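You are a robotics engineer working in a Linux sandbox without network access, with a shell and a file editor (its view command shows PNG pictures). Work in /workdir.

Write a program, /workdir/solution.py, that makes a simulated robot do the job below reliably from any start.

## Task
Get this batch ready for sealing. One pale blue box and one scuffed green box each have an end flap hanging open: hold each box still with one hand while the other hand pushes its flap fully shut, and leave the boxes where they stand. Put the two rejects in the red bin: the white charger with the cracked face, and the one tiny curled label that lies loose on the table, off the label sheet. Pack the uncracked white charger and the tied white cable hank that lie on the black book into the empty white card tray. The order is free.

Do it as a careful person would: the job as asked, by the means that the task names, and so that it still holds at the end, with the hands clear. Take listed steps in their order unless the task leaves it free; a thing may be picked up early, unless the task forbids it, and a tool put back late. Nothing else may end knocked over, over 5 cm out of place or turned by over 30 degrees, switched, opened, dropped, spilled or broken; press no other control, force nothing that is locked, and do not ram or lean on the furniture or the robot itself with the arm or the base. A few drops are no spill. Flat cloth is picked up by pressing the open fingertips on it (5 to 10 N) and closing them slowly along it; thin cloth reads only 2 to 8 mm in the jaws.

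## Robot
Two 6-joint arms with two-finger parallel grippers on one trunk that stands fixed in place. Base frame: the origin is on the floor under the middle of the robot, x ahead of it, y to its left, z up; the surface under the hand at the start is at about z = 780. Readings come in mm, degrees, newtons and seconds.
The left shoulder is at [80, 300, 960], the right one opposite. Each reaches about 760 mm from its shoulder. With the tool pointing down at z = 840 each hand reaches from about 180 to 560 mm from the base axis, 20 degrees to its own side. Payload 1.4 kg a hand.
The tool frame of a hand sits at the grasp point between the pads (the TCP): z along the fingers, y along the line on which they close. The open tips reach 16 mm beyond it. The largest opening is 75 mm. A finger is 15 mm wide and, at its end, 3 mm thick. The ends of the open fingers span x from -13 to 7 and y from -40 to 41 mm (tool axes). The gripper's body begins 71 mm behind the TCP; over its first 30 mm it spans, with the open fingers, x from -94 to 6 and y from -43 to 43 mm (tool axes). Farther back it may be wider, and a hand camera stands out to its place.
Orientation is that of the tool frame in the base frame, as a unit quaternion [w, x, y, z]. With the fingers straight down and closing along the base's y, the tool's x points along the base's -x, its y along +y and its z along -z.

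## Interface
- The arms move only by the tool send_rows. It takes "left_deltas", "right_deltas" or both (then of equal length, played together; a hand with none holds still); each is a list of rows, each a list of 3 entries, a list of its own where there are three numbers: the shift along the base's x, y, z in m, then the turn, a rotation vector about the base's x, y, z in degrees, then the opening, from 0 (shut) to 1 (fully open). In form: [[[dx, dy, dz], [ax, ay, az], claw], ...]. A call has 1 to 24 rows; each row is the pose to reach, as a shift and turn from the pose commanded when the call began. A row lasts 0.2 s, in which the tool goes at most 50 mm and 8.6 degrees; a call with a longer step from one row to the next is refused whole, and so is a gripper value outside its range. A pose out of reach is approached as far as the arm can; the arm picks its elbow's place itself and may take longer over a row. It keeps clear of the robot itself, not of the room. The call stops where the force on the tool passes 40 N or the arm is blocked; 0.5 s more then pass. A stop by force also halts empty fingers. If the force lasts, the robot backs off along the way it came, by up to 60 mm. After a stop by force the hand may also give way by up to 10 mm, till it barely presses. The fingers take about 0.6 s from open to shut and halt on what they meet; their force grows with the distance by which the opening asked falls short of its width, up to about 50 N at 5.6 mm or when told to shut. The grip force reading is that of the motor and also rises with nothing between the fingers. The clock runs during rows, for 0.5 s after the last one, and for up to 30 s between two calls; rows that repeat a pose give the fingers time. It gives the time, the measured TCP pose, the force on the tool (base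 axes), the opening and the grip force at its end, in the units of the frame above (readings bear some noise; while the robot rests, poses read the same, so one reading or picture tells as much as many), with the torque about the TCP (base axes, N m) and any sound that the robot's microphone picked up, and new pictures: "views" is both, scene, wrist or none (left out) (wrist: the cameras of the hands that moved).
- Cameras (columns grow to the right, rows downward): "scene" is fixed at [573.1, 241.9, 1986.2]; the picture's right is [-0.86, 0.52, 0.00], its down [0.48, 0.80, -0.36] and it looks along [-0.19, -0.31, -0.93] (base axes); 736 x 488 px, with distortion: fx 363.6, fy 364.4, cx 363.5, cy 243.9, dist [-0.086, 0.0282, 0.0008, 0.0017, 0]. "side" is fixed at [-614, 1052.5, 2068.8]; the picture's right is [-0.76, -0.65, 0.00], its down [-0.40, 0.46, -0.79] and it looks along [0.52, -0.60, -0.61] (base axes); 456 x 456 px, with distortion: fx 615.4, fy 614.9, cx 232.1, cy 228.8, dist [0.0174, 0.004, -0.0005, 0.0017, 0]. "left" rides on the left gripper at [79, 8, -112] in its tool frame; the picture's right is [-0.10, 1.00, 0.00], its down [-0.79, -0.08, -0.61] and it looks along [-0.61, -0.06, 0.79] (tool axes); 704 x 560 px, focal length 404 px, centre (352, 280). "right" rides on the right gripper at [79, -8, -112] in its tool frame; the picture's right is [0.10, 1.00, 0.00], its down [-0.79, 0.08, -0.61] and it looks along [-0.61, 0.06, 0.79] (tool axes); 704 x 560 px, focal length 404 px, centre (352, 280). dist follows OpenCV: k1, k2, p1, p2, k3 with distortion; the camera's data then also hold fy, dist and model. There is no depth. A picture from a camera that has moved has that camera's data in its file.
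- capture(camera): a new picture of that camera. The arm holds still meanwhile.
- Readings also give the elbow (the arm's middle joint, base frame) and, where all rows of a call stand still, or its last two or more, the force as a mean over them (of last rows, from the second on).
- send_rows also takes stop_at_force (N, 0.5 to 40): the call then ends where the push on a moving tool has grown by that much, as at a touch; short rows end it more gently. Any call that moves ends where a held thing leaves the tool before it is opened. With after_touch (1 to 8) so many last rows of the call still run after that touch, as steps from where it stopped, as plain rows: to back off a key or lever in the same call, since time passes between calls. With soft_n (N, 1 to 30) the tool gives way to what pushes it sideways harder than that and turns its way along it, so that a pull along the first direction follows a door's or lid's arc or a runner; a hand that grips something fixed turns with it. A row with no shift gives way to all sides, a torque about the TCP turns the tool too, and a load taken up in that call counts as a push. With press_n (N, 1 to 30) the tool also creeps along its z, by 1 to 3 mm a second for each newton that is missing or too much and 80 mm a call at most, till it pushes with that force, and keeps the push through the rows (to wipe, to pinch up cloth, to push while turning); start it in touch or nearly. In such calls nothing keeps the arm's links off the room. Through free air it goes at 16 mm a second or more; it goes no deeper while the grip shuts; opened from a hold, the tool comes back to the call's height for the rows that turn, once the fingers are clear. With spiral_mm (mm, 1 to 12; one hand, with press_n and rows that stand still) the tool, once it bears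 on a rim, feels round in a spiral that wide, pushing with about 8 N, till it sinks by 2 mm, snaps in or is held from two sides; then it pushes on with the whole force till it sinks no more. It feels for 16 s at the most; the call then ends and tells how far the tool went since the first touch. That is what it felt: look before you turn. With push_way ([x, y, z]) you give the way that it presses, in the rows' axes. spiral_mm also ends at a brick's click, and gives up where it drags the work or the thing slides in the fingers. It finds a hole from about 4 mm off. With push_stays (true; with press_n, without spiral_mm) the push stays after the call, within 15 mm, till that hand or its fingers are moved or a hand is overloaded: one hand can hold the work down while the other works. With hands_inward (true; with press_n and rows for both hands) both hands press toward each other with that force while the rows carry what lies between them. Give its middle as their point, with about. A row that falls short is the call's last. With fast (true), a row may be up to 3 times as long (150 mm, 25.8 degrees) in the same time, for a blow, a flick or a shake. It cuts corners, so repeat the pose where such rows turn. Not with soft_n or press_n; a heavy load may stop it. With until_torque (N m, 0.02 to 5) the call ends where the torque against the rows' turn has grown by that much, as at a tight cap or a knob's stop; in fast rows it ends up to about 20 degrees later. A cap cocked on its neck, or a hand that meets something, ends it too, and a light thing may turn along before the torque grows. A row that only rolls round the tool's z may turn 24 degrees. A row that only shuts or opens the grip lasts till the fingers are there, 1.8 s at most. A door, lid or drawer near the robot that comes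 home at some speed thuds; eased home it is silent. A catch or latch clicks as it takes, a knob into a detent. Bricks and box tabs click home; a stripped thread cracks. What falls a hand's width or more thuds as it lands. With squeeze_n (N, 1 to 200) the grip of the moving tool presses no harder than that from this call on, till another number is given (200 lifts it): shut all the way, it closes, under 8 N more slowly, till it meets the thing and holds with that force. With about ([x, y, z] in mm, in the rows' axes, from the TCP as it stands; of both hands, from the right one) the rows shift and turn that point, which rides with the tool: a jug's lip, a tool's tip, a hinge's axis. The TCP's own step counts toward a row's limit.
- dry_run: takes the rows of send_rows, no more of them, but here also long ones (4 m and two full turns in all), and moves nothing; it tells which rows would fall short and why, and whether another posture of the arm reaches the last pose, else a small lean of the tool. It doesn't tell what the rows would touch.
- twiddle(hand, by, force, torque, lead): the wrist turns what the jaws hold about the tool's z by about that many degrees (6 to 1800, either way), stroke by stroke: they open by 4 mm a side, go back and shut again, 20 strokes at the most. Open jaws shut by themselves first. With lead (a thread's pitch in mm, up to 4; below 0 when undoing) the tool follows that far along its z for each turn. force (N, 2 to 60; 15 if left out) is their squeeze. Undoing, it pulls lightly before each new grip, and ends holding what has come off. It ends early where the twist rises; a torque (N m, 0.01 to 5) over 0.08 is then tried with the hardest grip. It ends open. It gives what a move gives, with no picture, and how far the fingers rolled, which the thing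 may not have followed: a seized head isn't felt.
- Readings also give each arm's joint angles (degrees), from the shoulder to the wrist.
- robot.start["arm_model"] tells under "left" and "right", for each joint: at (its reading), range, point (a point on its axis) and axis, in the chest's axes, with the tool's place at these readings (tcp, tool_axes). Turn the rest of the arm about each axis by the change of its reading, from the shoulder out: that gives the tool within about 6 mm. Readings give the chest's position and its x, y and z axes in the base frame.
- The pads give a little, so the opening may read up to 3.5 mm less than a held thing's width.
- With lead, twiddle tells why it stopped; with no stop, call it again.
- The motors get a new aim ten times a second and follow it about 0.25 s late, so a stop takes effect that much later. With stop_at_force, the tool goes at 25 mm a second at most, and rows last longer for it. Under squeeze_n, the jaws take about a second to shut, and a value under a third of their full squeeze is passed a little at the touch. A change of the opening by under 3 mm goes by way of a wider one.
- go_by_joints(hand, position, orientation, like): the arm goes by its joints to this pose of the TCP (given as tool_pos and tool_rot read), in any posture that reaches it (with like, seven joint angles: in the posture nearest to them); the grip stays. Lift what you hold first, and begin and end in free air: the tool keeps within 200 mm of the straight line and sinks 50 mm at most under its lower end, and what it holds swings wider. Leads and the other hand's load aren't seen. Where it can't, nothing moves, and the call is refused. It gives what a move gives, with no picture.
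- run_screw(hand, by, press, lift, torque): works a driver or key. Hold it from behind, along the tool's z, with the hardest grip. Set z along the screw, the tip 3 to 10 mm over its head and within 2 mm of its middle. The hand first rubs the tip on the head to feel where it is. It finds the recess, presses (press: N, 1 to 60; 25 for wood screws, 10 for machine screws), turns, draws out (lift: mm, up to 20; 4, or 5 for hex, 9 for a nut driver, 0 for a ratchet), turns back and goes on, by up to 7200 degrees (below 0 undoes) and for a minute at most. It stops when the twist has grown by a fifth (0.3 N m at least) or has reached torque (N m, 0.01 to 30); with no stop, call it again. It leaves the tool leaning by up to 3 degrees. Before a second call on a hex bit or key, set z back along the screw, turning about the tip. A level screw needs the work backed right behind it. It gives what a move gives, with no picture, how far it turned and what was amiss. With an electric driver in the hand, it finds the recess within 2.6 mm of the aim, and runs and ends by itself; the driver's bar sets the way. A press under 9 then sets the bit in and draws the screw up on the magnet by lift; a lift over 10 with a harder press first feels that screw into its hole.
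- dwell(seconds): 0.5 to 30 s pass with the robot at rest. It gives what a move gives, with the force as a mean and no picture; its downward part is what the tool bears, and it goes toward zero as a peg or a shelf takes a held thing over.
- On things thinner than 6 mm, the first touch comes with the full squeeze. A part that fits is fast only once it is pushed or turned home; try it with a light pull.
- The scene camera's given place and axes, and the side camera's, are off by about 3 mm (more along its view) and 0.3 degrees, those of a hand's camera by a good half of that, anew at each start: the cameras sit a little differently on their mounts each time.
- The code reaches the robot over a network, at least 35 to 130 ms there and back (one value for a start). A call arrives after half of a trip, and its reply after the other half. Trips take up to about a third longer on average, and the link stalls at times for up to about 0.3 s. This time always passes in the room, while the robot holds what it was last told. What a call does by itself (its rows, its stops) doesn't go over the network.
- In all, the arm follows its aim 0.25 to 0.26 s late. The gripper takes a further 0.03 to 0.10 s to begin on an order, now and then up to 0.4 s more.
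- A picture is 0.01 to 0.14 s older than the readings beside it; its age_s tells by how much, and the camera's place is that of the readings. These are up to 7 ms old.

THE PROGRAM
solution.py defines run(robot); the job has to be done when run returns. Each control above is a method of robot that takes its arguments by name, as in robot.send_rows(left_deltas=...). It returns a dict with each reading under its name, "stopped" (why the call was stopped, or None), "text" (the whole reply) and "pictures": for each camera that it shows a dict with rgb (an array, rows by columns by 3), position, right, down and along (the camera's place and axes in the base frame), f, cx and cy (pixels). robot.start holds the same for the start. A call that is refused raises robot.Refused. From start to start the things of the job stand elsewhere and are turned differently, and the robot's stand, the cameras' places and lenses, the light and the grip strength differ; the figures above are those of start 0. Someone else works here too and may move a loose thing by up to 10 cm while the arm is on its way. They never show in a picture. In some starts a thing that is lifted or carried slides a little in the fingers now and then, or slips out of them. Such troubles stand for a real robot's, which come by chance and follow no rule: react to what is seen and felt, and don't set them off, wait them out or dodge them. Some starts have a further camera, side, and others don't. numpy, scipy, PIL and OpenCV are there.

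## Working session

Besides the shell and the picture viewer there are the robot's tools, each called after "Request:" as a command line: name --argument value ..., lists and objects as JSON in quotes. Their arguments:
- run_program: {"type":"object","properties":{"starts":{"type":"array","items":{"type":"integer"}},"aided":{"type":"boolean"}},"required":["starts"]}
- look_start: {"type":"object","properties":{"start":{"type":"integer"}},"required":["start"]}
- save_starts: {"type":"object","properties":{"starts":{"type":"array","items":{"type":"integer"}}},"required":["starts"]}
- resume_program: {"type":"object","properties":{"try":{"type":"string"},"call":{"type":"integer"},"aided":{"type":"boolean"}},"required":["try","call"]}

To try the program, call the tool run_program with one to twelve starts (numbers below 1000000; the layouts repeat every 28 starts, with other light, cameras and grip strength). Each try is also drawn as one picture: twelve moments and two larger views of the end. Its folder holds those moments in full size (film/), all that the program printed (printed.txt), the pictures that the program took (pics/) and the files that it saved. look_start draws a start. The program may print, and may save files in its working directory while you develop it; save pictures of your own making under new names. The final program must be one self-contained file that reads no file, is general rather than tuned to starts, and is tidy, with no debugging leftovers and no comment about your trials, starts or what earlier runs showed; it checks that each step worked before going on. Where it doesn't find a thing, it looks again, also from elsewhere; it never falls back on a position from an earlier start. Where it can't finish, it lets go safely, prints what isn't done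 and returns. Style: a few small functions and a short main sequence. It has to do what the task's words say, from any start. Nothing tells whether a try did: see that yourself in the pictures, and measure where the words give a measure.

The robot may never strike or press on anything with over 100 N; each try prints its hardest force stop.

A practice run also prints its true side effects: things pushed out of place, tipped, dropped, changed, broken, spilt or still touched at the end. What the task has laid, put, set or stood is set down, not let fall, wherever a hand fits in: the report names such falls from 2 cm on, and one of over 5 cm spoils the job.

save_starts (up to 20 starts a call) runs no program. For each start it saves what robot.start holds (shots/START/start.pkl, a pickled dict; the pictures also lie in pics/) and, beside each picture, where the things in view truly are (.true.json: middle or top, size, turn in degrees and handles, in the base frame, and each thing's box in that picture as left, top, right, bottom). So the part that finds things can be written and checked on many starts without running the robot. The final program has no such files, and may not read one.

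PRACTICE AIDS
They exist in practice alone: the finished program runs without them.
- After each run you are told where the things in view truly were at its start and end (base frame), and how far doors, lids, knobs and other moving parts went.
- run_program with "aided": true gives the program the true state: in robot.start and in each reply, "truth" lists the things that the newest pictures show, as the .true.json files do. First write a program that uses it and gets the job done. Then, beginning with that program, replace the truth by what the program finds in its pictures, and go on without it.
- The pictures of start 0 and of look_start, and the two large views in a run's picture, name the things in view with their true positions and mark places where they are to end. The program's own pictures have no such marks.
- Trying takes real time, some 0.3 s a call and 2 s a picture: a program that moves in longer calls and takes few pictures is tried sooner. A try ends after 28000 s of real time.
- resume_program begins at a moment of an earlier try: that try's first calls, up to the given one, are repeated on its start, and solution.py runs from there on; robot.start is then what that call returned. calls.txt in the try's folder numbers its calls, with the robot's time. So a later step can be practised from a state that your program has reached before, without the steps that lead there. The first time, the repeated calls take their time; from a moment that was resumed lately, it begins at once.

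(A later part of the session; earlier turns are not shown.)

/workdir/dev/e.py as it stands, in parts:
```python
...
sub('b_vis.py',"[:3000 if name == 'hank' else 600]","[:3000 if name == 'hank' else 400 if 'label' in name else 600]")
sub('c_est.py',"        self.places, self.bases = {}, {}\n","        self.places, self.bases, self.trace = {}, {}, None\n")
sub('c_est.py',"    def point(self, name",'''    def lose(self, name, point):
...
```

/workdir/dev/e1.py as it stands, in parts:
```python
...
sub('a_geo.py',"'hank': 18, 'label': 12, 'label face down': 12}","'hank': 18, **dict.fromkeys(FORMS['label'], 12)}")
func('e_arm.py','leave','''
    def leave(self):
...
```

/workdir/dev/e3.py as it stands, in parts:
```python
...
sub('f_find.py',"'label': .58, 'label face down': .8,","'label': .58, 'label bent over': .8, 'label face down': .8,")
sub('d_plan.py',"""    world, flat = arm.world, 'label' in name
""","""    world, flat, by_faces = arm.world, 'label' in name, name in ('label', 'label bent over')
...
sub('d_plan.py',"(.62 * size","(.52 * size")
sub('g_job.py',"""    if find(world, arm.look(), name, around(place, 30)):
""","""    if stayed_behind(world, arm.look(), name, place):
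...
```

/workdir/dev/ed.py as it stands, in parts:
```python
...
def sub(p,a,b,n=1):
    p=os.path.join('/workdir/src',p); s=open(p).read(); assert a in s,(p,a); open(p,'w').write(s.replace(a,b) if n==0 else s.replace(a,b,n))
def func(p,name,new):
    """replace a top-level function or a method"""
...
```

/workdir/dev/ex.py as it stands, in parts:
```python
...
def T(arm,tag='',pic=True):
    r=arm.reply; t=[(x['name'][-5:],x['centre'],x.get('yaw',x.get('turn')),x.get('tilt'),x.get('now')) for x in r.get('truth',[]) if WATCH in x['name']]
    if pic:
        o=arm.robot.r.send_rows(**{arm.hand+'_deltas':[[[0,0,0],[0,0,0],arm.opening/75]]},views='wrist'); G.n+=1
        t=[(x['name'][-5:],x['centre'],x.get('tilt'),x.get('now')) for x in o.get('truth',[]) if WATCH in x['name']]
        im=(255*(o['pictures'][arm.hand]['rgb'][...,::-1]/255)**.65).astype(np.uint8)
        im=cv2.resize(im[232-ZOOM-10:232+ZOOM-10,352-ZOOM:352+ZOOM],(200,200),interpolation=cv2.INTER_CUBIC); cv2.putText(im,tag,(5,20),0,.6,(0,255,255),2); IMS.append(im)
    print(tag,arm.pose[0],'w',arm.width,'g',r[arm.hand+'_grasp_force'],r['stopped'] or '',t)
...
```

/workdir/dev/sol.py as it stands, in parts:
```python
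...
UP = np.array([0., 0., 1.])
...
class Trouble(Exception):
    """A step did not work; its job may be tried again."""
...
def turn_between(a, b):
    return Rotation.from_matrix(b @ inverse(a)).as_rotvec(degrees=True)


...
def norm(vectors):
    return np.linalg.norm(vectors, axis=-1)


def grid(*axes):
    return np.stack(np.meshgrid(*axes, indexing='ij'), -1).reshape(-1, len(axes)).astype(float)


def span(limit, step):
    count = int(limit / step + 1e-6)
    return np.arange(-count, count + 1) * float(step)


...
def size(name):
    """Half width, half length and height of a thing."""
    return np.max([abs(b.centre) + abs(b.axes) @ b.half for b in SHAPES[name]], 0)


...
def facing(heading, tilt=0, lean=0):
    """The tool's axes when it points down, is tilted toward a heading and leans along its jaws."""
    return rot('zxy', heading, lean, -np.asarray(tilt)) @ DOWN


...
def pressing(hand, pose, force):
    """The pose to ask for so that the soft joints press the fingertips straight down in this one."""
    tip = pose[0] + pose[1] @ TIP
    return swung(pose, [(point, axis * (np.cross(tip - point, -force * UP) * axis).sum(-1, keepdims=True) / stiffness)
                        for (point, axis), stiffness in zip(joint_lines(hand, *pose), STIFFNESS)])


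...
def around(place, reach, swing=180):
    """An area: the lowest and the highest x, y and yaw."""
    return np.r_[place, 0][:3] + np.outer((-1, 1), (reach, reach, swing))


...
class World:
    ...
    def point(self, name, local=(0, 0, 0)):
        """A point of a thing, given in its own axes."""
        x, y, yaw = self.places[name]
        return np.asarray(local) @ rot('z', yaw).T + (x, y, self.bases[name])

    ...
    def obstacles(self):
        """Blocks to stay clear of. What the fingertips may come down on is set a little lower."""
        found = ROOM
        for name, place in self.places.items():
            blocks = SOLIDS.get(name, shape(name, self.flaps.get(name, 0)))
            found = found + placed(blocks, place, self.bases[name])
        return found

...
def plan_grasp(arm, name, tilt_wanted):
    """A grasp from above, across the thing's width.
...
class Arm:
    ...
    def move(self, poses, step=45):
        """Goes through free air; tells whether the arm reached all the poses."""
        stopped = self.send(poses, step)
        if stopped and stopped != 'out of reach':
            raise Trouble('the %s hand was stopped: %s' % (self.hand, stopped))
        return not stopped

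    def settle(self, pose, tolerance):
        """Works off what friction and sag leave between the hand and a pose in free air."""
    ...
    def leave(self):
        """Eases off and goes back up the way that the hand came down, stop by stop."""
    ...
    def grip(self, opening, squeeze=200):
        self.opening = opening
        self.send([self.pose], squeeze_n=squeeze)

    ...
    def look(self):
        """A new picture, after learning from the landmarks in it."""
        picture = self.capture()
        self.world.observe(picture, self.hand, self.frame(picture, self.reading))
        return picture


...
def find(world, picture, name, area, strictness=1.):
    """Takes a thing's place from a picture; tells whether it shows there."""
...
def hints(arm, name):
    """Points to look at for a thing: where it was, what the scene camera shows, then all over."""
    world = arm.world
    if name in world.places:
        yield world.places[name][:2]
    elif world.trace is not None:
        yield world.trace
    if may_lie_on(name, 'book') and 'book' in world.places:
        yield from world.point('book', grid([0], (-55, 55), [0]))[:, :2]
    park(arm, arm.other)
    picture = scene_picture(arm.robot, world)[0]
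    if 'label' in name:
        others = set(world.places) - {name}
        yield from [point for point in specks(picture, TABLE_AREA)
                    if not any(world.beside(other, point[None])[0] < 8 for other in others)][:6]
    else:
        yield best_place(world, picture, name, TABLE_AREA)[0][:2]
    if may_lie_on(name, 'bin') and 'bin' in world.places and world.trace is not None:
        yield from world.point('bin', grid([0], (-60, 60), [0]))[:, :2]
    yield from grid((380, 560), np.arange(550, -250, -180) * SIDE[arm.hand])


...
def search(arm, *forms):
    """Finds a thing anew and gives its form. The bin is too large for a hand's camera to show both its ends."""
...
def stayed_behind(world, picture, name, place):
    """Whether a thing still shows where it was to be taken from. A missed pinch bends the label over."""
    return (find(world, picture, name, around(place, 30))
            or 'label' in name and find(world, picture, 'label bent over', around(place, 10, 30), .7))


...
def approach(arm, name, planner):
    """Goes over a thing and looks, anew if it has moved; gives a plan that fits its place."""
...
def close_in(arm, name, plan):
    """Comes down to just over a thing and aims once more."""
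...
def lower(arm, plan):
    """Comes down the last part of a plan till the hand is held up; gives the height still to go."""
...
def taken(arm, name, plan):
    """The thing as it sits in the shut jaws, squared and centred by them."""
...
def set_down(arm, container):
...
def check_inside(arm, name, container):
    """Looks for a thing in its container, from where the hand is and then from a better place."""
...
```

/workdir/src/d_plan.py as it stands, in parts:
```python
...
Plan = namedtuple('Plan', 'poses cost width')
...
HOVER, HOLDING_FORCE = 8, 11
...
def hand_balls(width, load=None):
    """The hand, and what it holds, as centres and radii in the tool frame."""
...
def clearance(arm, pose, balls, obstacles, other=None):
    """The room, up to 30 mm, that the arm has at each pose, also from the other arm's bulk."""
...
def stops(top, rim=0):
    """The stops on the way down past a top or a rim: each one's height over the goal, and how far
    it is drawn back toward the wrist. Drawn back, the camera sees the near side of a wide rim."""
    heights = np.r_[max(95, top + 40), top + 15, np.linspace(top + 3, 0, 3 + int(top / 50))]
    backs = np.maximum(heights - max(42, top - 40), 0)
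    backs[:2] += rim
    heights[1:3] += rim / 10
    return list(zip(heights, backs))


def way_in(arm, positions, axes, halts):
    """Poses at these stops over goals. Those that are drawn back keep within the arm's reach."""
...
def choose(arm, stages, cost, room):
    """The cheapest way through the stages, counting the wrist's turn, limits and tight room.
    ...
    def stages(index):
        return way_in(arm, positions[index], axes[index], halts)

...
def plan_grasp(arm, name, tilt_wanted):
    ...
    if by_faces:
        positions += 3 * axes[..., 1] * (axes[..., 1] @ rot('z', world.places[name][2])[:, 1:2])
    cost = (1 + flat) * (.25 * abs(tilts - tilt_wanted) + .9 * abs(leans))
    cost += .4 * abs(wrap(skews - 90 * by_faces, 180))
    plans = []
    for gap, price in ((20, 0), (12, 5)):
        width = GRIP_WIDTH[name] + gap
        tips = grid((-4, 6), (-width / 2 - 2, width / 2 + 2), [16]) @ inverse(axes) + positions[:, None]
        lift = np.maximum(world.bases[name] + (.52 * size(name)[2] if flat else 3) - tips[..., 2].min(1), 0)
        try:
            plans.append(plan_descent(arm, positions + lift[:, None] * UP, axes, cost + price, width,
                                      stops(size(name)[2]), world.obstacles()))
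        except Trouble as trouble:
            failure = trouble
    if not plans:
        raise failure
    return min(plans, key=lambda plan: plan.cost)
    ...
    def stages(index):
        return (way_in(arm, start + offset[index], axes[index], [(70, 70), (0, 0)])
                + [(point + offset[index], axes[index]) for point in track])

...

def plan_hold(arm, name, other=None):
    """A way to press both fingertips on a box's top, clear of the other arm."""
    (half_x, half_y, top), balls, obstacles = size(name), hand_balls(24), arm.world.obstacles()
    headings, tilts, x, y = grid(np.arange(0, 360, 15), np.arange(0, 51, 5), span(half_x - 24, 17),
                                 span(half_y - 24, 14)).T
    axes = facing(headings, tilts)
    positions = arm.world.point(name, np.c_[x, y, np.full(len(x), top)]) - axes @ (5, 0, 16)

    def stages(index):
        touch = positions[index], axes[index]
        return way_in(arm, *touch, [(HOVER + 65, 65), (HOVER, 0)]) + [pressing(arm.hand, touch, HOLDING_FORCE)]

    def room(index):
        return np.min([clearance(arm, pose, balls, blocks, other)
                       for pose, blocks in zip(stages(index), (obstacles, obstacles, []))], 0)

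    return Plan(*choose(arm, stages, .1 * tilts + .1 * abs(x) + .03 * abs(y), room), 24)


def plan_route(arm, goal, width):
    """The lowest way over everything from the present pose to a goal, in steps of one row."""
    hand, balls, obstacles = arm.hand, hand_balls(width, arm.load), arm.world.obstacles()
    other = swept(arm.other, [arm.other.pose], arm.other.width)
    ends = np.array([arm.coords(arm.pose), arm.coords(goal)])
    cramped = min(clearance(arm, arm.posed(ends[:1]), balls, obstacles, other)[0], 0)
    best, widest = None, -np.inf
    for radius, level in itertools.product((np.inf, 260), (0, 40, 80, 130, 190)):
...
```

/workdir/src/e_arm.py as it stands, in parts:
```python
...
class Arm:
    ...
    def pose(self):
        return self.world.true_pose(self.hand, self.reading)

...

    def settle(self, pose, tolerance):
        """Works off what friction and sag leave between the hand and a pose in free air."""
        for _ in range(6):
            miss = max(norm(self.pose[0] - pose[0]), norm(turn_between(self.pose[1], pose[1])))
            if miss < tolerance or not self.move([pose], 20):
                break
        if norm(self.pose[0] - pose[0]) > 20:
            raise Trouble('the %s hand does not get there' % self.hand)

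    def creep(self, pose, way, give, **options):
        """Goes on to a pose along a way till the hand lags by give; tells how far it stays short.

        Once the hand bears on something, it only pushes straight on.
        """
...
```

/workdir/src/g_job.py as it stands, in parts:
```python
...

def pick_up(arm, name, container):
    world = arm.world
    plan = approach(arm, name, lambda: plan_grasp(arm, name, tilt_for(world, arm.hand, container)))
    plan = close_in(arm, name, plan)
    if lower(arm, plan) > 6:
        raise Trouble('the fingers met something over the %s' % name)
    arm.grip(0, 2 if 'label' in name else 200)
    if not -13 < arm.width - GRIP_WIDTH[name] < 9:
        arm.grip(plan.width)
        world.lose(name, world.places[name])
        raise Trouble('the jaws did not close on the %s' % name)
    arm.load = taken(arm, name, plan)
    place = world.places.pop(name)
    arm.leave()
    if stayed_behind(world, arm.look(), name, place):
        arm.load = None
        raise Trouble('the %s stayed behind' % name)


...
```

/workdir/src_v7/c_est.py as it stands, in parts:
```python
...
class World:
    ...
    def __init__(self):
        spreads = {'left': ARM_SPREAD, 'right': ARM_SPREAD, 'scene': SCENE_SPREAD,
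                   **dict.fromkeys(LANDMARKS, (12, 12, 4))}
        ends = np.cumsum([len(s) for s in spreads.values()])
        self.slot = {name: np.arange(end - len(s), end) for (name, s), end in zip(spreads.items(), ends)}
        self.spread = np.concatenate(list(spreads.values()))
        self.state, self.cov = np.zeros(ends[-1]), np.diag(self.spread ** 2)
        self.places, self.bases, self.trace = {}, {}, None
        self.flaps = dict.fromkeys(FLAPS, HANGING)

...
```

```bash
cd /workdir/dev; cat > b.py <<'EOF'
def body(robot, left, right, world):
    arm = right
    find(world, arm.look(), 'label', around((475.5, -253.7, -90), 10, 20))
    T(arm, 'start')
    name = 'label'
    plan = approach(arm, name, lambda: plan_grasp(arm, name, 0))
    plan = close_in(arm, name, plan)
    lower(arm, plan); arm.settle(plan.poses[-1], 1.3); T(arm, 'low')
    arm.grip(0, 200); T(arm, 'grip')
    arm.load = taken(arm, name, plan); place = world.places.pop(name)
    p, R = arm.pose
    for h in (6, 12, 20, 30):
        arm.move([(p + h * UP, R)], 2); T(arm, 'up%d' % h)
    arm.leave(); T(arm, 'top')
    if stayed_behind(world, arm.look(), name, place): print('stayed'); return
    set_down(arm, 'bin'); T(arm, 'end')
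    check_inside(arm, name, 'bin'); T(arm, 'check')
EOF
python3 ex.py 055_start138 47 b.py
```

```text
(no output)
```

Request:
resume_program --try "055_start138" --call 47 --aided true

```text
start 138: the program ran to its end; ended at 230 s after 51 calls; force stops 0; side effects: none; picture: runs/056_start138/film.png
truly, at the start (base frame, mm): unsealed speaker box middle [570.0, -110.0, 811.0], turned -90.0 degrees; flap of the unsealed speaker box middle [479.0, -110.0, 801.0], turned to 51.4 degrees (shut 0.0, open 70.0); scuffed charger box middle [420.0, 60.0, 799.0], turned 0.0 degrees; flap of the scuffed charger box middle [420.0, -28.0, 802.0], turned to 47.6 degrees (shut 0.0, open 70.0); cracked wall charger middle [571.0, -221.0, 793.0], turned 73.0 degrees; reject bin top [534.0, -473.0, 784.0], turned -15.0 degrees; curled stray label middle [480.0, -250.0, 780.0], turned -90.0 degrees; wall charger middle [533.0, 441.0, 806.0], turned 29.0 degrees; card tray inside top [588.0, 92.0, 782.0], turned -116.0 degrees; tied cable hank middle [602.0, 314.0, 801.0], turned -29.0 degrees; curled stray label end middle [474.0, -250.0, 784.0], turned to -64.0 degrees (shut 0.0, open 90.0); rear flap of the scuffed charger box middle [420.0, 134.0, 796.0], turned to 0.0 degrees (shut 0.0, open 70.0); tally book middle [550.0, 370.0, 786.0], turned 0.0 degrees; reject bin middle [534.0, -473.0, 842.0], turned -15.0 degrees; card tray middle [420.0, 60.0, 796.0], turned 0.0 degrees; pocket speaker middle [576.0, -110.0, 805.0], turned -90.0 degrees
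truly, at the end (base frame, mm): unsealed speaker box middle [570.0, -110.0, 811.0], turned -90.0 degrees; flap of the unsealed speaker box middle [479.0, -110.0, 801.0], turned to 51.4 degrees (shut 0.0, open 70.0); scuffed charger box middle [420.0, 60.0, 799.0], turned 0.0 degrees; flap of the scuffed charger box middle [420.0, -28.0, 802.0], turned to 47.6 degrees (shut 0.0, open 70.0); cracked wall charger middle [571.0, -221.0, 793.0], turned 73.0 degrees; reject bin top [534.0, -473.0, 784.0], turned -15.0 degrees; curled stray label middle [515.0, -532.0, 784.0], turned -111.0 degrees; wall charger middle [533.0, 441.0, 806.0], turned 29.0 degrees; card tray inside top [588.0, 92.0, 782.0], turned -116.0 degrees; tied cable hank middle [602.0, 314.0, 801.0], turned -29.0 degrees; reject bin middle [534.0, -473.0, 842.0], turned -15.0 degrees; seal end of the loosely sealed speaker box middle [707.0, -421.0, 907.0], turned to 22.0 degrees (shut 0.0, open 90.0); seal label middle [705.0, -421.0, 899.0], turned 95.0 degrees; flap of the loosely sealed speaker box middle [707.0, -422.0, 874.0], turned to -0.0 degrees (shut 0.0, open 70.0); seal label middle [707.0, -418.0, 837.0], turned 96.0 degrees; flap of the sealed speaker box marked e middle [708.0, -416.0, 812.0], turned to 0.0 degrees (shut 0.0, open 70.0)
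truly, parts that move: flap of the unsealed speaker box turns from 0 (shut) to 70 (open) degrees: 51.4 at the start, 51.4 to 51.4 on the way, 51.4 at the end; flap of the scuffed charger box turns from 0 (shut) to 70 (open) degrees: 47.6 at the start, 47.6 to 47.6 on the way, 47.6 at the end; curled stray label end turns from 0 (shut) to 90 (open) degrees: -64 at the start, -91 to -64 on the way, -86.1 at the end; rear flap of the scuffed charger box turns from 0 (shut) to 70 (open) degrees: 0 at the start, 0 to 0 on the way, 0 at the end; seal end of the sealed speaker box marked f turns from 0 (shut) to 90 (open) degrees: 90 at the start, 90 to 90 on the way, 90 at the end; flap of the loosely sealed speaker box turns from 0 (shut) to 70 (open) degrees: -0 at the start, -0 to -0 on the way, -0 at the end; flap of the sealed charger box marked b turns from 0 (shut) to 70 (open) degrees: 0 at the start, 0 to 0 on the way, 0 at the end; end of the label in the first column of the first  turns from 0 (shut) to 90 (open) degrees: -0 at the start, -0 to -0 on the way, -0 at the end
start [ 479.2 -250.2  894.7] w 0.0 g 23.9  [('label', [480.0, -250.0, 780.0], 0, None)]
low [ 476.9 -253.3  800.1] w 31.9 g 0.1  [('label', [480.0, -250.0, 780.0], 0, None), ('l end', [476.0, -250.0, 785.0], None, -91.0)]
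grip [ 475.8 -253.5  799.5] w 0.0 g 50.2  [('label', [481.0, -250.0, 781.0], 6, None)]
up6 [ 474.6 -254.   800.5] w 0.0 g 50.0  [('label', [480.0, -251.0, 781.0], 3, None)]
up12 [ 471.1 -255.   804.9] w 0.0 g 50.6  [('label', [476.0, -252.0, 785.0], 2, None)]
up20 [ 476.1 -253.7  818.4] w 0.0 g 49.6  [('label', [481.0, -250.0, 799.0], 1, None)]
up30 [ 475.  -253.9  828.2] w 0.0 g 50.0  [('label', [480.0, -251.0, 808.0], 3, None)]
top [ 477.3 -252.8  894.4] w 0.0 g 49.9  [('label', [481.0, -251.0, 876.0], 6, None)]
end [ 499.  -510.7  976.1] w 31.9 g 0.2  [('label', [515.0, -532.0, 784.0], 0, None)]
check [ 498.5 -510.6  975.7] w 31.9 g 0.2  [('label', [515.0, -532.0, 784.0], 0, None)]
```

```bash
cd /workdir/runs; for f in 02[34]_*/log.txt 03[28]_*/log.txt 05[45]_*/log.txt; do awk -v f=${f%/*} '/> hold_down/{h=$3" "$4} /plan_hold/{p=$0} h&&/ [lr] 3 \[/{print f,h,$0; h=""}' $f; done | sed -E 's/ +/ /g' | python3 -c "
import sys,re
R=[]
for l in sys.stdin:
    m=re.search(r'err \[(.*?)\] ([\d.]+) F \[(.*?)\]',l); e=list(map(float,m[1].split()))
    R.append((float(m[2]),e[2],float(m[3].split()[2]),'BLOCK' if 'blocked' in l else '',' '.join(l.split()[:3])))
R.sort(reverse=True)
print(len(R))
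for r in R[:28]: print(r)
"
```

```text
88
(19.2, 99.9, 0.9, 'BLOCK', '054_start111 left blue')
(18.9, 98.9, 0.4, 'BLOCK', '055_start111 left blue')
(18.1, 89.5, 0.8, 'BLOCK', '038_start44 left blue')
(17.7, 89.6, 0.9, 'BLOCK', '024_start38 left blue')
(15.6, 82.2, 11.3, '', '032_start38 left blue')
(14.8, 76.8, 11.3, '', '024_start36 left blue')
(12.8, 61.2, 12.3, '', '024_start38 right blue')
(12.5, 61.7, 13.3, '', '038_start44 right blue')
(11.3, 55.4, 9.4, '', '054_start111 right blue')
(11.3, 52.5, 9.2, '', '054_start110 right blue')
(11.0, 52.8, 11.0, '', '055_start139 right blue')
(10.9, 54.4, 11.1, '', '038_start42 right blue')
(10.8, 52.6, 11.1, '', '055_start138 right blue')
(10.7, 52.5, 10.9, '', '055_start110 right blue')
(9.7, 49.3, 11.1, '', '024_start42 right blue')
(7.0, 42.1, 11.4, '', '032_start42 right blue')
(6.7, 40.8, 9.3, '', '032_start32 right blue')
(6.6, 39.7, 12.4, '', '024_start32 right blue')
(6.6, 37.4, 10.5, '', '054_start108 right blue')
(6.6, 37.1, 10.6, '', '024_start32 left green')
(6.5, 40.2, 11.3, '', '024_start43 right blue')
(6.5, 38.5, 13.2, '', '038_start59 right blue')
(6.5, 35.5, 13.1, '', '023_start34 right blue')
(6.4, 39.9, 12.2, '', '055_start137 right blue')
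(6.4, 39.5, 10.3, '', '055_start111 right blue')
(6.4, 30.3, 11.1, '', '054_start113 left green')
(6.3, 39.5, 13.2, '', '054_start113 right blue')
(6.3, 39.0, 10.2, '', '038_start49 right blue')
```

```bash
cd /workdir/dev; cat tp.py | head -80
```

```text
from tv import *
import sys
class FA:
    coords=Arm.coords; posed=Arm.posed
    def __init__(s,w,h): s.world=w; s.hand=h; s.load=None; s.pose=arm_pose(h,np.array([0,300,150,10,0,0.]))
def mkworld(s):
    d,Tr=load_start(s); W=World()
    for n in NM: W.put(n,true_place(n,Tr))
    o=Tr['blue'][:2]-[470,-110]
    W.put('green stack',(680+o[0],-200+o[1],95)); W.put('blue stack',(675+o[0],-375+o[1],93))
    return W
def desc(a,pl,k=-1):
    p,R=pl.poses[k]; e=Rotation.from_matrix(R@DOWN).as_euler('ZXY',degrees=True)
    return 'c%.0f h%.0f t%.0f l%.0f z%.0f sl%.0f rm%.0f'%(pl.cost,e[0],-e[2],e[1],p[2],min(slack(a.coords(q)) for q in pl.poses),min(clearance(a,(p[None],R[None]),hand_balls(pl.width,a.load),a.world.obstacles())[0] for p,R in pl.poses))
def carry(W,h,n,c):
    a=FA(W,h); out=n[:5]+': '
    try:
        g=plan_grasp(a,n,tilt_for(W,h,c)); out+=desc(a,g)
        p,R=g.poses[-1]; a.load=Load(n,(W.point(n)-p)@R,R.T@rot('z',W.places[n][2]),None); del W.places[n]; a.pose=g.poses[0]
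        q=plan_set_down(a,c); out+=' > '+desc(a,q)
        p,R=q.poses[-1]; A=R@a.load.axes; out+=' d%.0f'%np.degrees(np.arccos(min(A[2,2],1)))
        W.put(n,np.r_[(p+R@a.load.origin)[:2],azimuth(A[:,0])])
    except Trouble as t: out+=' !!! '+str(t)
    return out
def flap(W,n):
    a,b=FA(W,'left'),FA(W,'right'); a.other=b; b.other=a; a.berth=b.berth=int(os.environ.get('B',2))
    try:
        p,sp=roles((a,b),n); x=plan_push(p,n,sp); y=plan_hold(p.other,n,room_for(p,x)); r=n[:5]+' '+p.hand[0]+' '+desc(p,x,-1)+' hold '+desc(p.other,y)
    except Trouble: r=n+' !!!'
    W.flaps[n]=0
    return r
import os
if __name__=='__main__':
  for s in (map(int,sys.argv[2:]) if sys.argv[2:] else [s for s in range(28) if s!=17]):
    W=mkworld(s); t0=time.time(); m=sys.argv[1]; o=[]
    if 'b' in m: o+=[carry(W,'right',n,'bin') for n in('cracked charger','label')]
    if 'l' in m: o+=[carry(W,'right',n,'bin') for n in('label','cracked charger')]
    if 't' in m: o+=[carry(W,'left',n,'tray') for n in('charger','hank')]
    if 'f' in m: o+=[flap(W,n) for n in FLAPS]
    print(s,' | '.join(o),'%.0fs'%(time.time()-t0),flush=True)
```

```bash
cd /workdir/dev; cat > e5.py <<'EOF'
from ed import *
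sub('d_plan.py',"heights[1:3] += rim / 10","heights[1:3] += rim / 3")
sub('d_plan.py',"(.52 * size","(.58 * size")
sub('d_plan.py','''    """A way to press both fingertips on a box's top, clear of the other arm."""''','''    """A way to press both fingertips on a box's top, clear of the other arm and not too soft to bear."""''')
sub('d_plan.py',"""    return Plan(*choose(arm, stages, .1 * tilts + .1 * abs(x) + .03 * abs(y), room), 24)""",
"""    give = positions[:, 2] - stages(slice(None))[-1][0][:, 2]
    cost = np.where(give < 70, .1 * tilts + .1 * abs(x) + .03 * abs(y), np.inf)
    return Plan(*choose(arm, stages, cost, room), 24)""")
func('e_arm.py','settle','''
    def settle(self, pose, tolerance):
        """Works off what friction and sag leave between the hand and a pose in free air.

        The tolerance is one number, or one for each axis.
        """
        for _ in range(6):
            near = norm((self.pose[0] - pose[0]) / tolerance) < 1
            if near and norm(turn_between(self.pose[1], pose[1])) < np.max(tolerance) or not self.move([pose], 20):
                break
        if norm(self.pose[0] - pose[0]) > 20:
            raise Trouble('the %s hand does not get there' % self.hand)
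''')
sub('c_est.py',"self.places, self.bases, self.trace = {}, {}, None","self.places, self.bases, self.trace, self.stuck = {}, {}, None, False")
sub('g_job.py',"""def pick_up(arm""",'''def pinch(arm, pose):
    """Shuts the fingers on the label at just the right height: gently, unless it has stuck to the table."""
    arm.settle(pose, (2.5, 2.5, 1.3))
    if abs(arm.pose[0][2] - pose[0][2]) > 2.5:
        raise Trouble('the fingertips do not come to the height of the label')
    arm.grip(0, 200 if arm.world.stuck else 2)


def pick_up(arm''')
sub('g_job.py',"""    arm.grip(0, 2 if 'label' in name else 200)
""","""    if 'label' in name:
        pinch(arm, plan.poses[-1])
    else:
        arm.grip(0)
""")
sub('g_job.py',"""        arm.load = None
        raise Trouble('the %s stayed behind' % name)""","""        arm.load, world.stuck = None, True
        raise Trouble('the %s stayed behind' % name)""")
EOF
python3 e5.py; sh mk.sh; (python3 tp.py ft 0 1 2 3 4 5 6 7 8 9 10 11 12 13 > /tmp/a.txt &  python3 tp.py ft 14 15 16 18 19 20 21 22 23 24 25 26 27 > /tmp/b.txt; wait); cat /tmp/a.txt /tmp/b.txt | sed -E 's/(charg|hank): c[0-9]+ h[-0-9]+ t[-0-9]+ l[-0-9]+ z[0-9]+ sl[0-9]+ rm[0-9]+ >/\1/g; s/ z[0-9]+//g'
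```

```text
Still running in the background as job /tmp/bash_jobs.1000/639bff9e8547 (pid 13208).
```

```bash
cat /tmp/a.txt /tmp/b.txt | sed -E 's/(charg|hank): c[0-9]+ h[-0-9]+ t[-0-9]+ l[-0-9]+ z[0-9]+ sl[0-9]+ rm[0-9]+ >/\1/g; s/ z[0-9]+//g'; env | grep -i thread; uptime
```

```text
0 charg c-9 h5 t5 l0 sl16 rm3 d0 | hank c6 h5 t5 l0 sl11 rm6 d0 | blue  l c11 h-80 t25 l20 sl47 rm-0 hold c11 h89 t38 l6 sl21 rm-27 | green r c9 h90 t50 l0 sl27 rm-1 hold c3 h-0 t-1 l3 sl22 rm-16 65s
1 charg c-10 h9 t20 l0 sl25 rm4 d0 | hank c7 h3 t20 l-10 sl23 rm5 d10 | blue  l c8 h0 t50 l-10 sl31 rm-1 hold c12 h73 t37 l7 sl20 rm-19 | green r c9 h10 t25 l20 sl45 rm-1 hold c4 h-0 t6 l4 sl21 rm-17 47s
2 charg c-10 h-2 t10 l0 sl29 rm4 d0 | hank c4 h-8 t5 l0 sl17 rm5 d0 | blue  l c11 h-90 t-0 l30 sl40 rm0 hold c12 h74 t19 l5 sl28 rm-22 | green r c9 h90 t50 l0 sl32 rm-1 hold c3 h-0 t-1 l2 sl25 rm-15 61s
3 charg c-10 h-86 t15 l0 sl18 rm2 d0 | hank c10 h-86 t10 l10 sl26 rm5 d10 | blue  l c11 h-80 t25 l20 sl53 rm-0 hold c13 h72 t41 l7 sl38 rm-16 | green r c9 h10 t25 l20 sl38 rm-1 hold c3 h-0 t-1 l3 sl17 rm-15 57s
4 charg c-8 h21 t35 l0 sl22 rm2 d5 | hank c15 h21 t30 l-20 sl28 rm3 d20 | blue  l c10 h0 t50 l-20 sl18 rm-1 hold c10 h58 t36 l7 sl39 rm-30 | green r c9 h10 t15 l30 sl47 rm-1 hold c5 h-15 t9 l3 sl22 rm-17 50s
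5 charg c-11 h15 t15 l0 sl25 rm4 d0 | hank c6 h9 t15 l0 sl10 rm5 d0 | blue  l c11 h-80 t25 l20 sl53 rm-0 hold c13 h72 t41 l7 sl38 rm-16 | green r c9 h10 t25 l20 sl38 rm-1 hold c3 h-0 t-1 l3 sl17 rm-15 55s
6 charg c-5 h-10 t35 l0 sl30 rm4 d0 | hank c20 h-28 t35 l0 sl26 rm-1 d0 | blue  l c12 h-50 t45 l20 sl28 rm-1 hold c10 h74 t37 l6 sl25 rm-31 | green r c9 h10 t15 l30 sl40 rm-1 hold c4 h-0 t11 l5 sl25 rm-17 59s
7 charg c-4 h-4 t25 l0 sl31 rm4 d0 | hank c19 h2 t25 l0 sl23 rm-1 d0 | blue  l c11 h-80 t30 l20 sl38 rm-0 hold c11 h73 t41 l7 sl34 rm-27 | green r c9 h90 t50 l0 sl35 rm-1 hold c4 h-0 t7 l4 sl25 rm-16 71s
8 charg c-10 h-59 t20 l0 sl25 rm4 d0 | hank c8 h-53 t20 l10 sl30 rm5 d10 | blue  l c8 h0 t50 l0 sl44 rm-1 hold c12 h72 t40 l8 sl39 rm-14 | green r c9 h10 t25 l20 sl55 rm-1 hold c3 h-0 t2 l2 sl21 rm-15 55s
9 charg c-11 h-12 t35 l0 sl33 rm5 d0 | hank c9 h-24 t35 l0 sl33 rm3 d0 | blue  l c8 h0 t50 l-10 sl31 rm-1 hold c12 h73 t37 l7 sl20 rm-19 | green r c9 h10 t25 l20 sl45 rm-1 hold c4 h-0 t6 l4 sl21 rm-17 49s
14 charg c-5 h-37 t35 l0 sl22 rm5 d0 | hank c24 h-25 t40 l-10 sl31 rm-0 d11 | blue box !!! | green r c9 h90 t50 l0 sl37 rm-1 hold c4 h-0 t6 l3 sl25 rm-17 59s
15 charg c-5 h24 t35 l0 sl17 rm4 d5 | hank c16 h30 t30 l-20 sl21 rm3 d20 | blue  l c8 h0 t50 l-10 sl31 rm-1 hold c12 h73 t37 l7 sl20 rm-19 | green r c9 h10 t25 l20 sl45 rm-1 hold c4 h-0 t6 l4 sl21 rm-17 55s
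16 charg c-9 h5 t20 l0 sl21 rm4 d0 | hank c7 h-1 t20 l-10 sl19 rm5 d10 | blue  l c8 h0 t50 l0 sl44 rm-1 hold c12 h72 t40 l8 sl39 rm-14 | green r c9 h10 t25 l20 sl55 rm-1 hold c3 h-0 t2 l2 sl21 rm-15 50s
18 charg c-10 h-4 t20 l0 sl23 rm4 d0 | hank c9 h-10 t20 l-10 sl20 rm5 d10 | blue  l c11 h-70 t35 l20 sl35 rm-0 hold c9 h-75 t2 l-5 sl12 rm-20 | green r c10 h10 t15 l30 sl27 rm-1 hold c4 h-0 t3 l4 sl19 rm-15 57s
19 charg c-6 h-14 t30 l0 sl26 rm4 d0 | hank c19 h-8 t30 l0 sl21 rm-1 d0 | blue  l c8 h0 t50 l-10 sl31 rm-1 hold c12 h73 t37 l7 sl20 rm-19 | green r c9 h10 t25 l20 sl45 rm-1 hold c4 h-0 t6 l4 sl21 rm-17 49s
20 charg c-6 h74 t-0 l0 sl12 rm4 d5 | hank c10 h-94 t5 l10 sl24 rm6 d10 | blue  l c11 h-80 t25 l20 sl47 rm-0 hold c11 h89 t38 l6 sl21 rm-27 | green r c9 h90 t50 l0 sl27 rm-1 hold c3 h-0 t-1 l3 sl22 rm-16 62s
21 charg c-9 h-110 t5 l0 sl12 rm5 d4 | hank c8 h-110 t5 l0 sl9 rm4 d0 | blue  r c17 h-70 t5 l40 sl11 rm-1 hold c7 h-45 t22 l-1 sl36 rm-31 | green r c9 h10 t25 l20 sl44 rm-1 hold c3 h15 t-1 l3 sl21 rm-17 55s
22 charg c-12 h-60 t15 l0 sl23 rm4 d0 | hank c8 h-54 t15 l10 sl20 rm6 d10 | blue  l c11 h-70 t35 l20 sl35 rm-0 hold c9 h-75 t2 l-5 sl12 rm-20 | green r c10 h10 t15 l30 sl27 rm-1 hold c4 h-0 t3 l4 sl19 rm-15 68s
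23 charg c-5 h71 t15 l0 sl7 rm4 d0 | hank c13 h71 t15 l-10 sl8 rm5 d10 | blue  l c11 h-80 t25 l20 sl44 rm-0 hold c13 h73 t37 l6 sl33 rm-19 | green r c10 h90 t50 l0 sl25 rm-1 hold c3 h-0 t3 l4 sl23 rm-17 78s
 09:58:45 up 15:19,  0 users,  load average: 2.26, 1.90, 1.22
```

```bash
kill -- -$(cat /tmp/bash_jobs.1000/639bff9e8547/pid); cd /workdir/dev; cat > e6.py <<'EOF'
from ed import *
func('d_plan.py','plan_hold','''
def plan_hold(arm, name, other=None):
    """A way to press both fingertips on a box's top, clear of the other arm.

    It presses less where the joints would give so far that the arm counts as blocked.
    """
    (half_x, half_y, top), balls, obstacles = size(name), hand_balls(24), arm.world.obstacles()
    headings, tilts, x, y = grid(np.arange(0, 360, 15), np.arange(0, 51, 5), span(half_x - 24, 17),
                                 span(half_y - 24, 14)).T
    axes = facing(headings, tilts)
    positions = arm.world.point(name, np.c_[x, y, np.full(len(x), top)]) - axes @ (5, 0, 16)
    give = positions[:, 2] - pressing(arm.hand, (positions, axes), HOLDING_FORCE)[0][:, 2]
    forces = HOLDING_FORCE * 60 / np.maximum(give, 60)

    def stages(index):
        touch = positions[index], axes[index]
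        beyond = pressing(arm.hand, touch, forces[index, None])
        return way_in(arm, *touch, [(HOVER + 65, 65), (HOVER, 0)]) + [beyond]

    def room(index):
        return np.min([clearance(arm, pose, balls, blocks, other)
                       for pose, blocks in zip(stages(index), (obstacles, obstacles, []))], 0)

    cost = .1 * tilts + .1 * abs(x) + .03 * abs(y) + HOLDING_FORCE - forces
    return Plan(*choose(arm, stages, cost, room), 24)
''')
sub('d_plan.py',"forces = HOLDING_FORCE * 60 / np.maximum(give, 60)","forces = HOLDING_FORCE * 70 / np.maximum(give, 70)")
EOF
python3 e6.py; sh mk.sh; (python3 tp.py f 10 14 16 > /tmp/a.txt &  python3 tp.py f 25 26 27 > /tmp/b.txt; wait); cat /tmp/a.txt /tmp/b.txt; python3 tp.py t 25
```

```text
10 blue  l c8 h0 t50 l0 z829 sl44 rm-1 hold c12 h72 t40 l8 z791 sl39 rm-14 | green r c9 h10 t25 l20 z803 sl55 rm-1 hold c3 h-0 t2 l2 z804 sl21 rm-15 44s
14 blue  r c8 h0 t50 l0 z829 sl26 rm-1 hold c19 h-44 t38 l-2 z783 sl8 rm-23 | green r c9 h90 t50 l0 z801 sl37 rm-1 hold c4 h-0 t6 l3 z801 sl25 rm-17 44s
16 blue  l c8 h0 t50 l0 z829 sl44 rm-1 hold c12 h72 t40 l8 z791 sl39 rm-14 | green r c9 h10 t25 l20 z803 sl55 rm-1 hold c3 h-0 t2 l2 z804 sl21 rm-15 44s
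25 blue  l c8 h0 t50 l-10 z829 sl31 rm-1 hold c12 h73 t37 l7 z801 sl20 rm-19 | green r c9 h10 t25 l20 z803 sl45 rm-1 hold c4 h-0 t6 l4 z798 sl21 rm-17 44s
26 blue  r c8 h0 t50 l0 z829 sl26 rm-1 hold c19 h-44 t38 l-2 z783 sl8 rm-23 | green r c9 h90 t50 l0 z801 sl37 rm-1 hold c4 h-0 t6 l3 z801 sl25 rm-17 43s
27 blue  r c8 h0 t50 l0 z829 sl26 rm-1 hold c19 h-44 t38 l-2 z783 sl8 rm-23 | green r c9 h90 t50 l0 z801 sl37 rm-1 hold c4 h-0 t6 l3 z801 sl25 rm-17 43s
25 charg: c5 h72 t45 l0 z812 sl33 rm8 > c9 h-16 t55 l10 z807 sl10 rm5 d14 | hank: c3 h-3 t45 l-0 z812 sl57 rm8 > c25 h-16 t55 l0 z806 sl11 rm0 d10 12s
```

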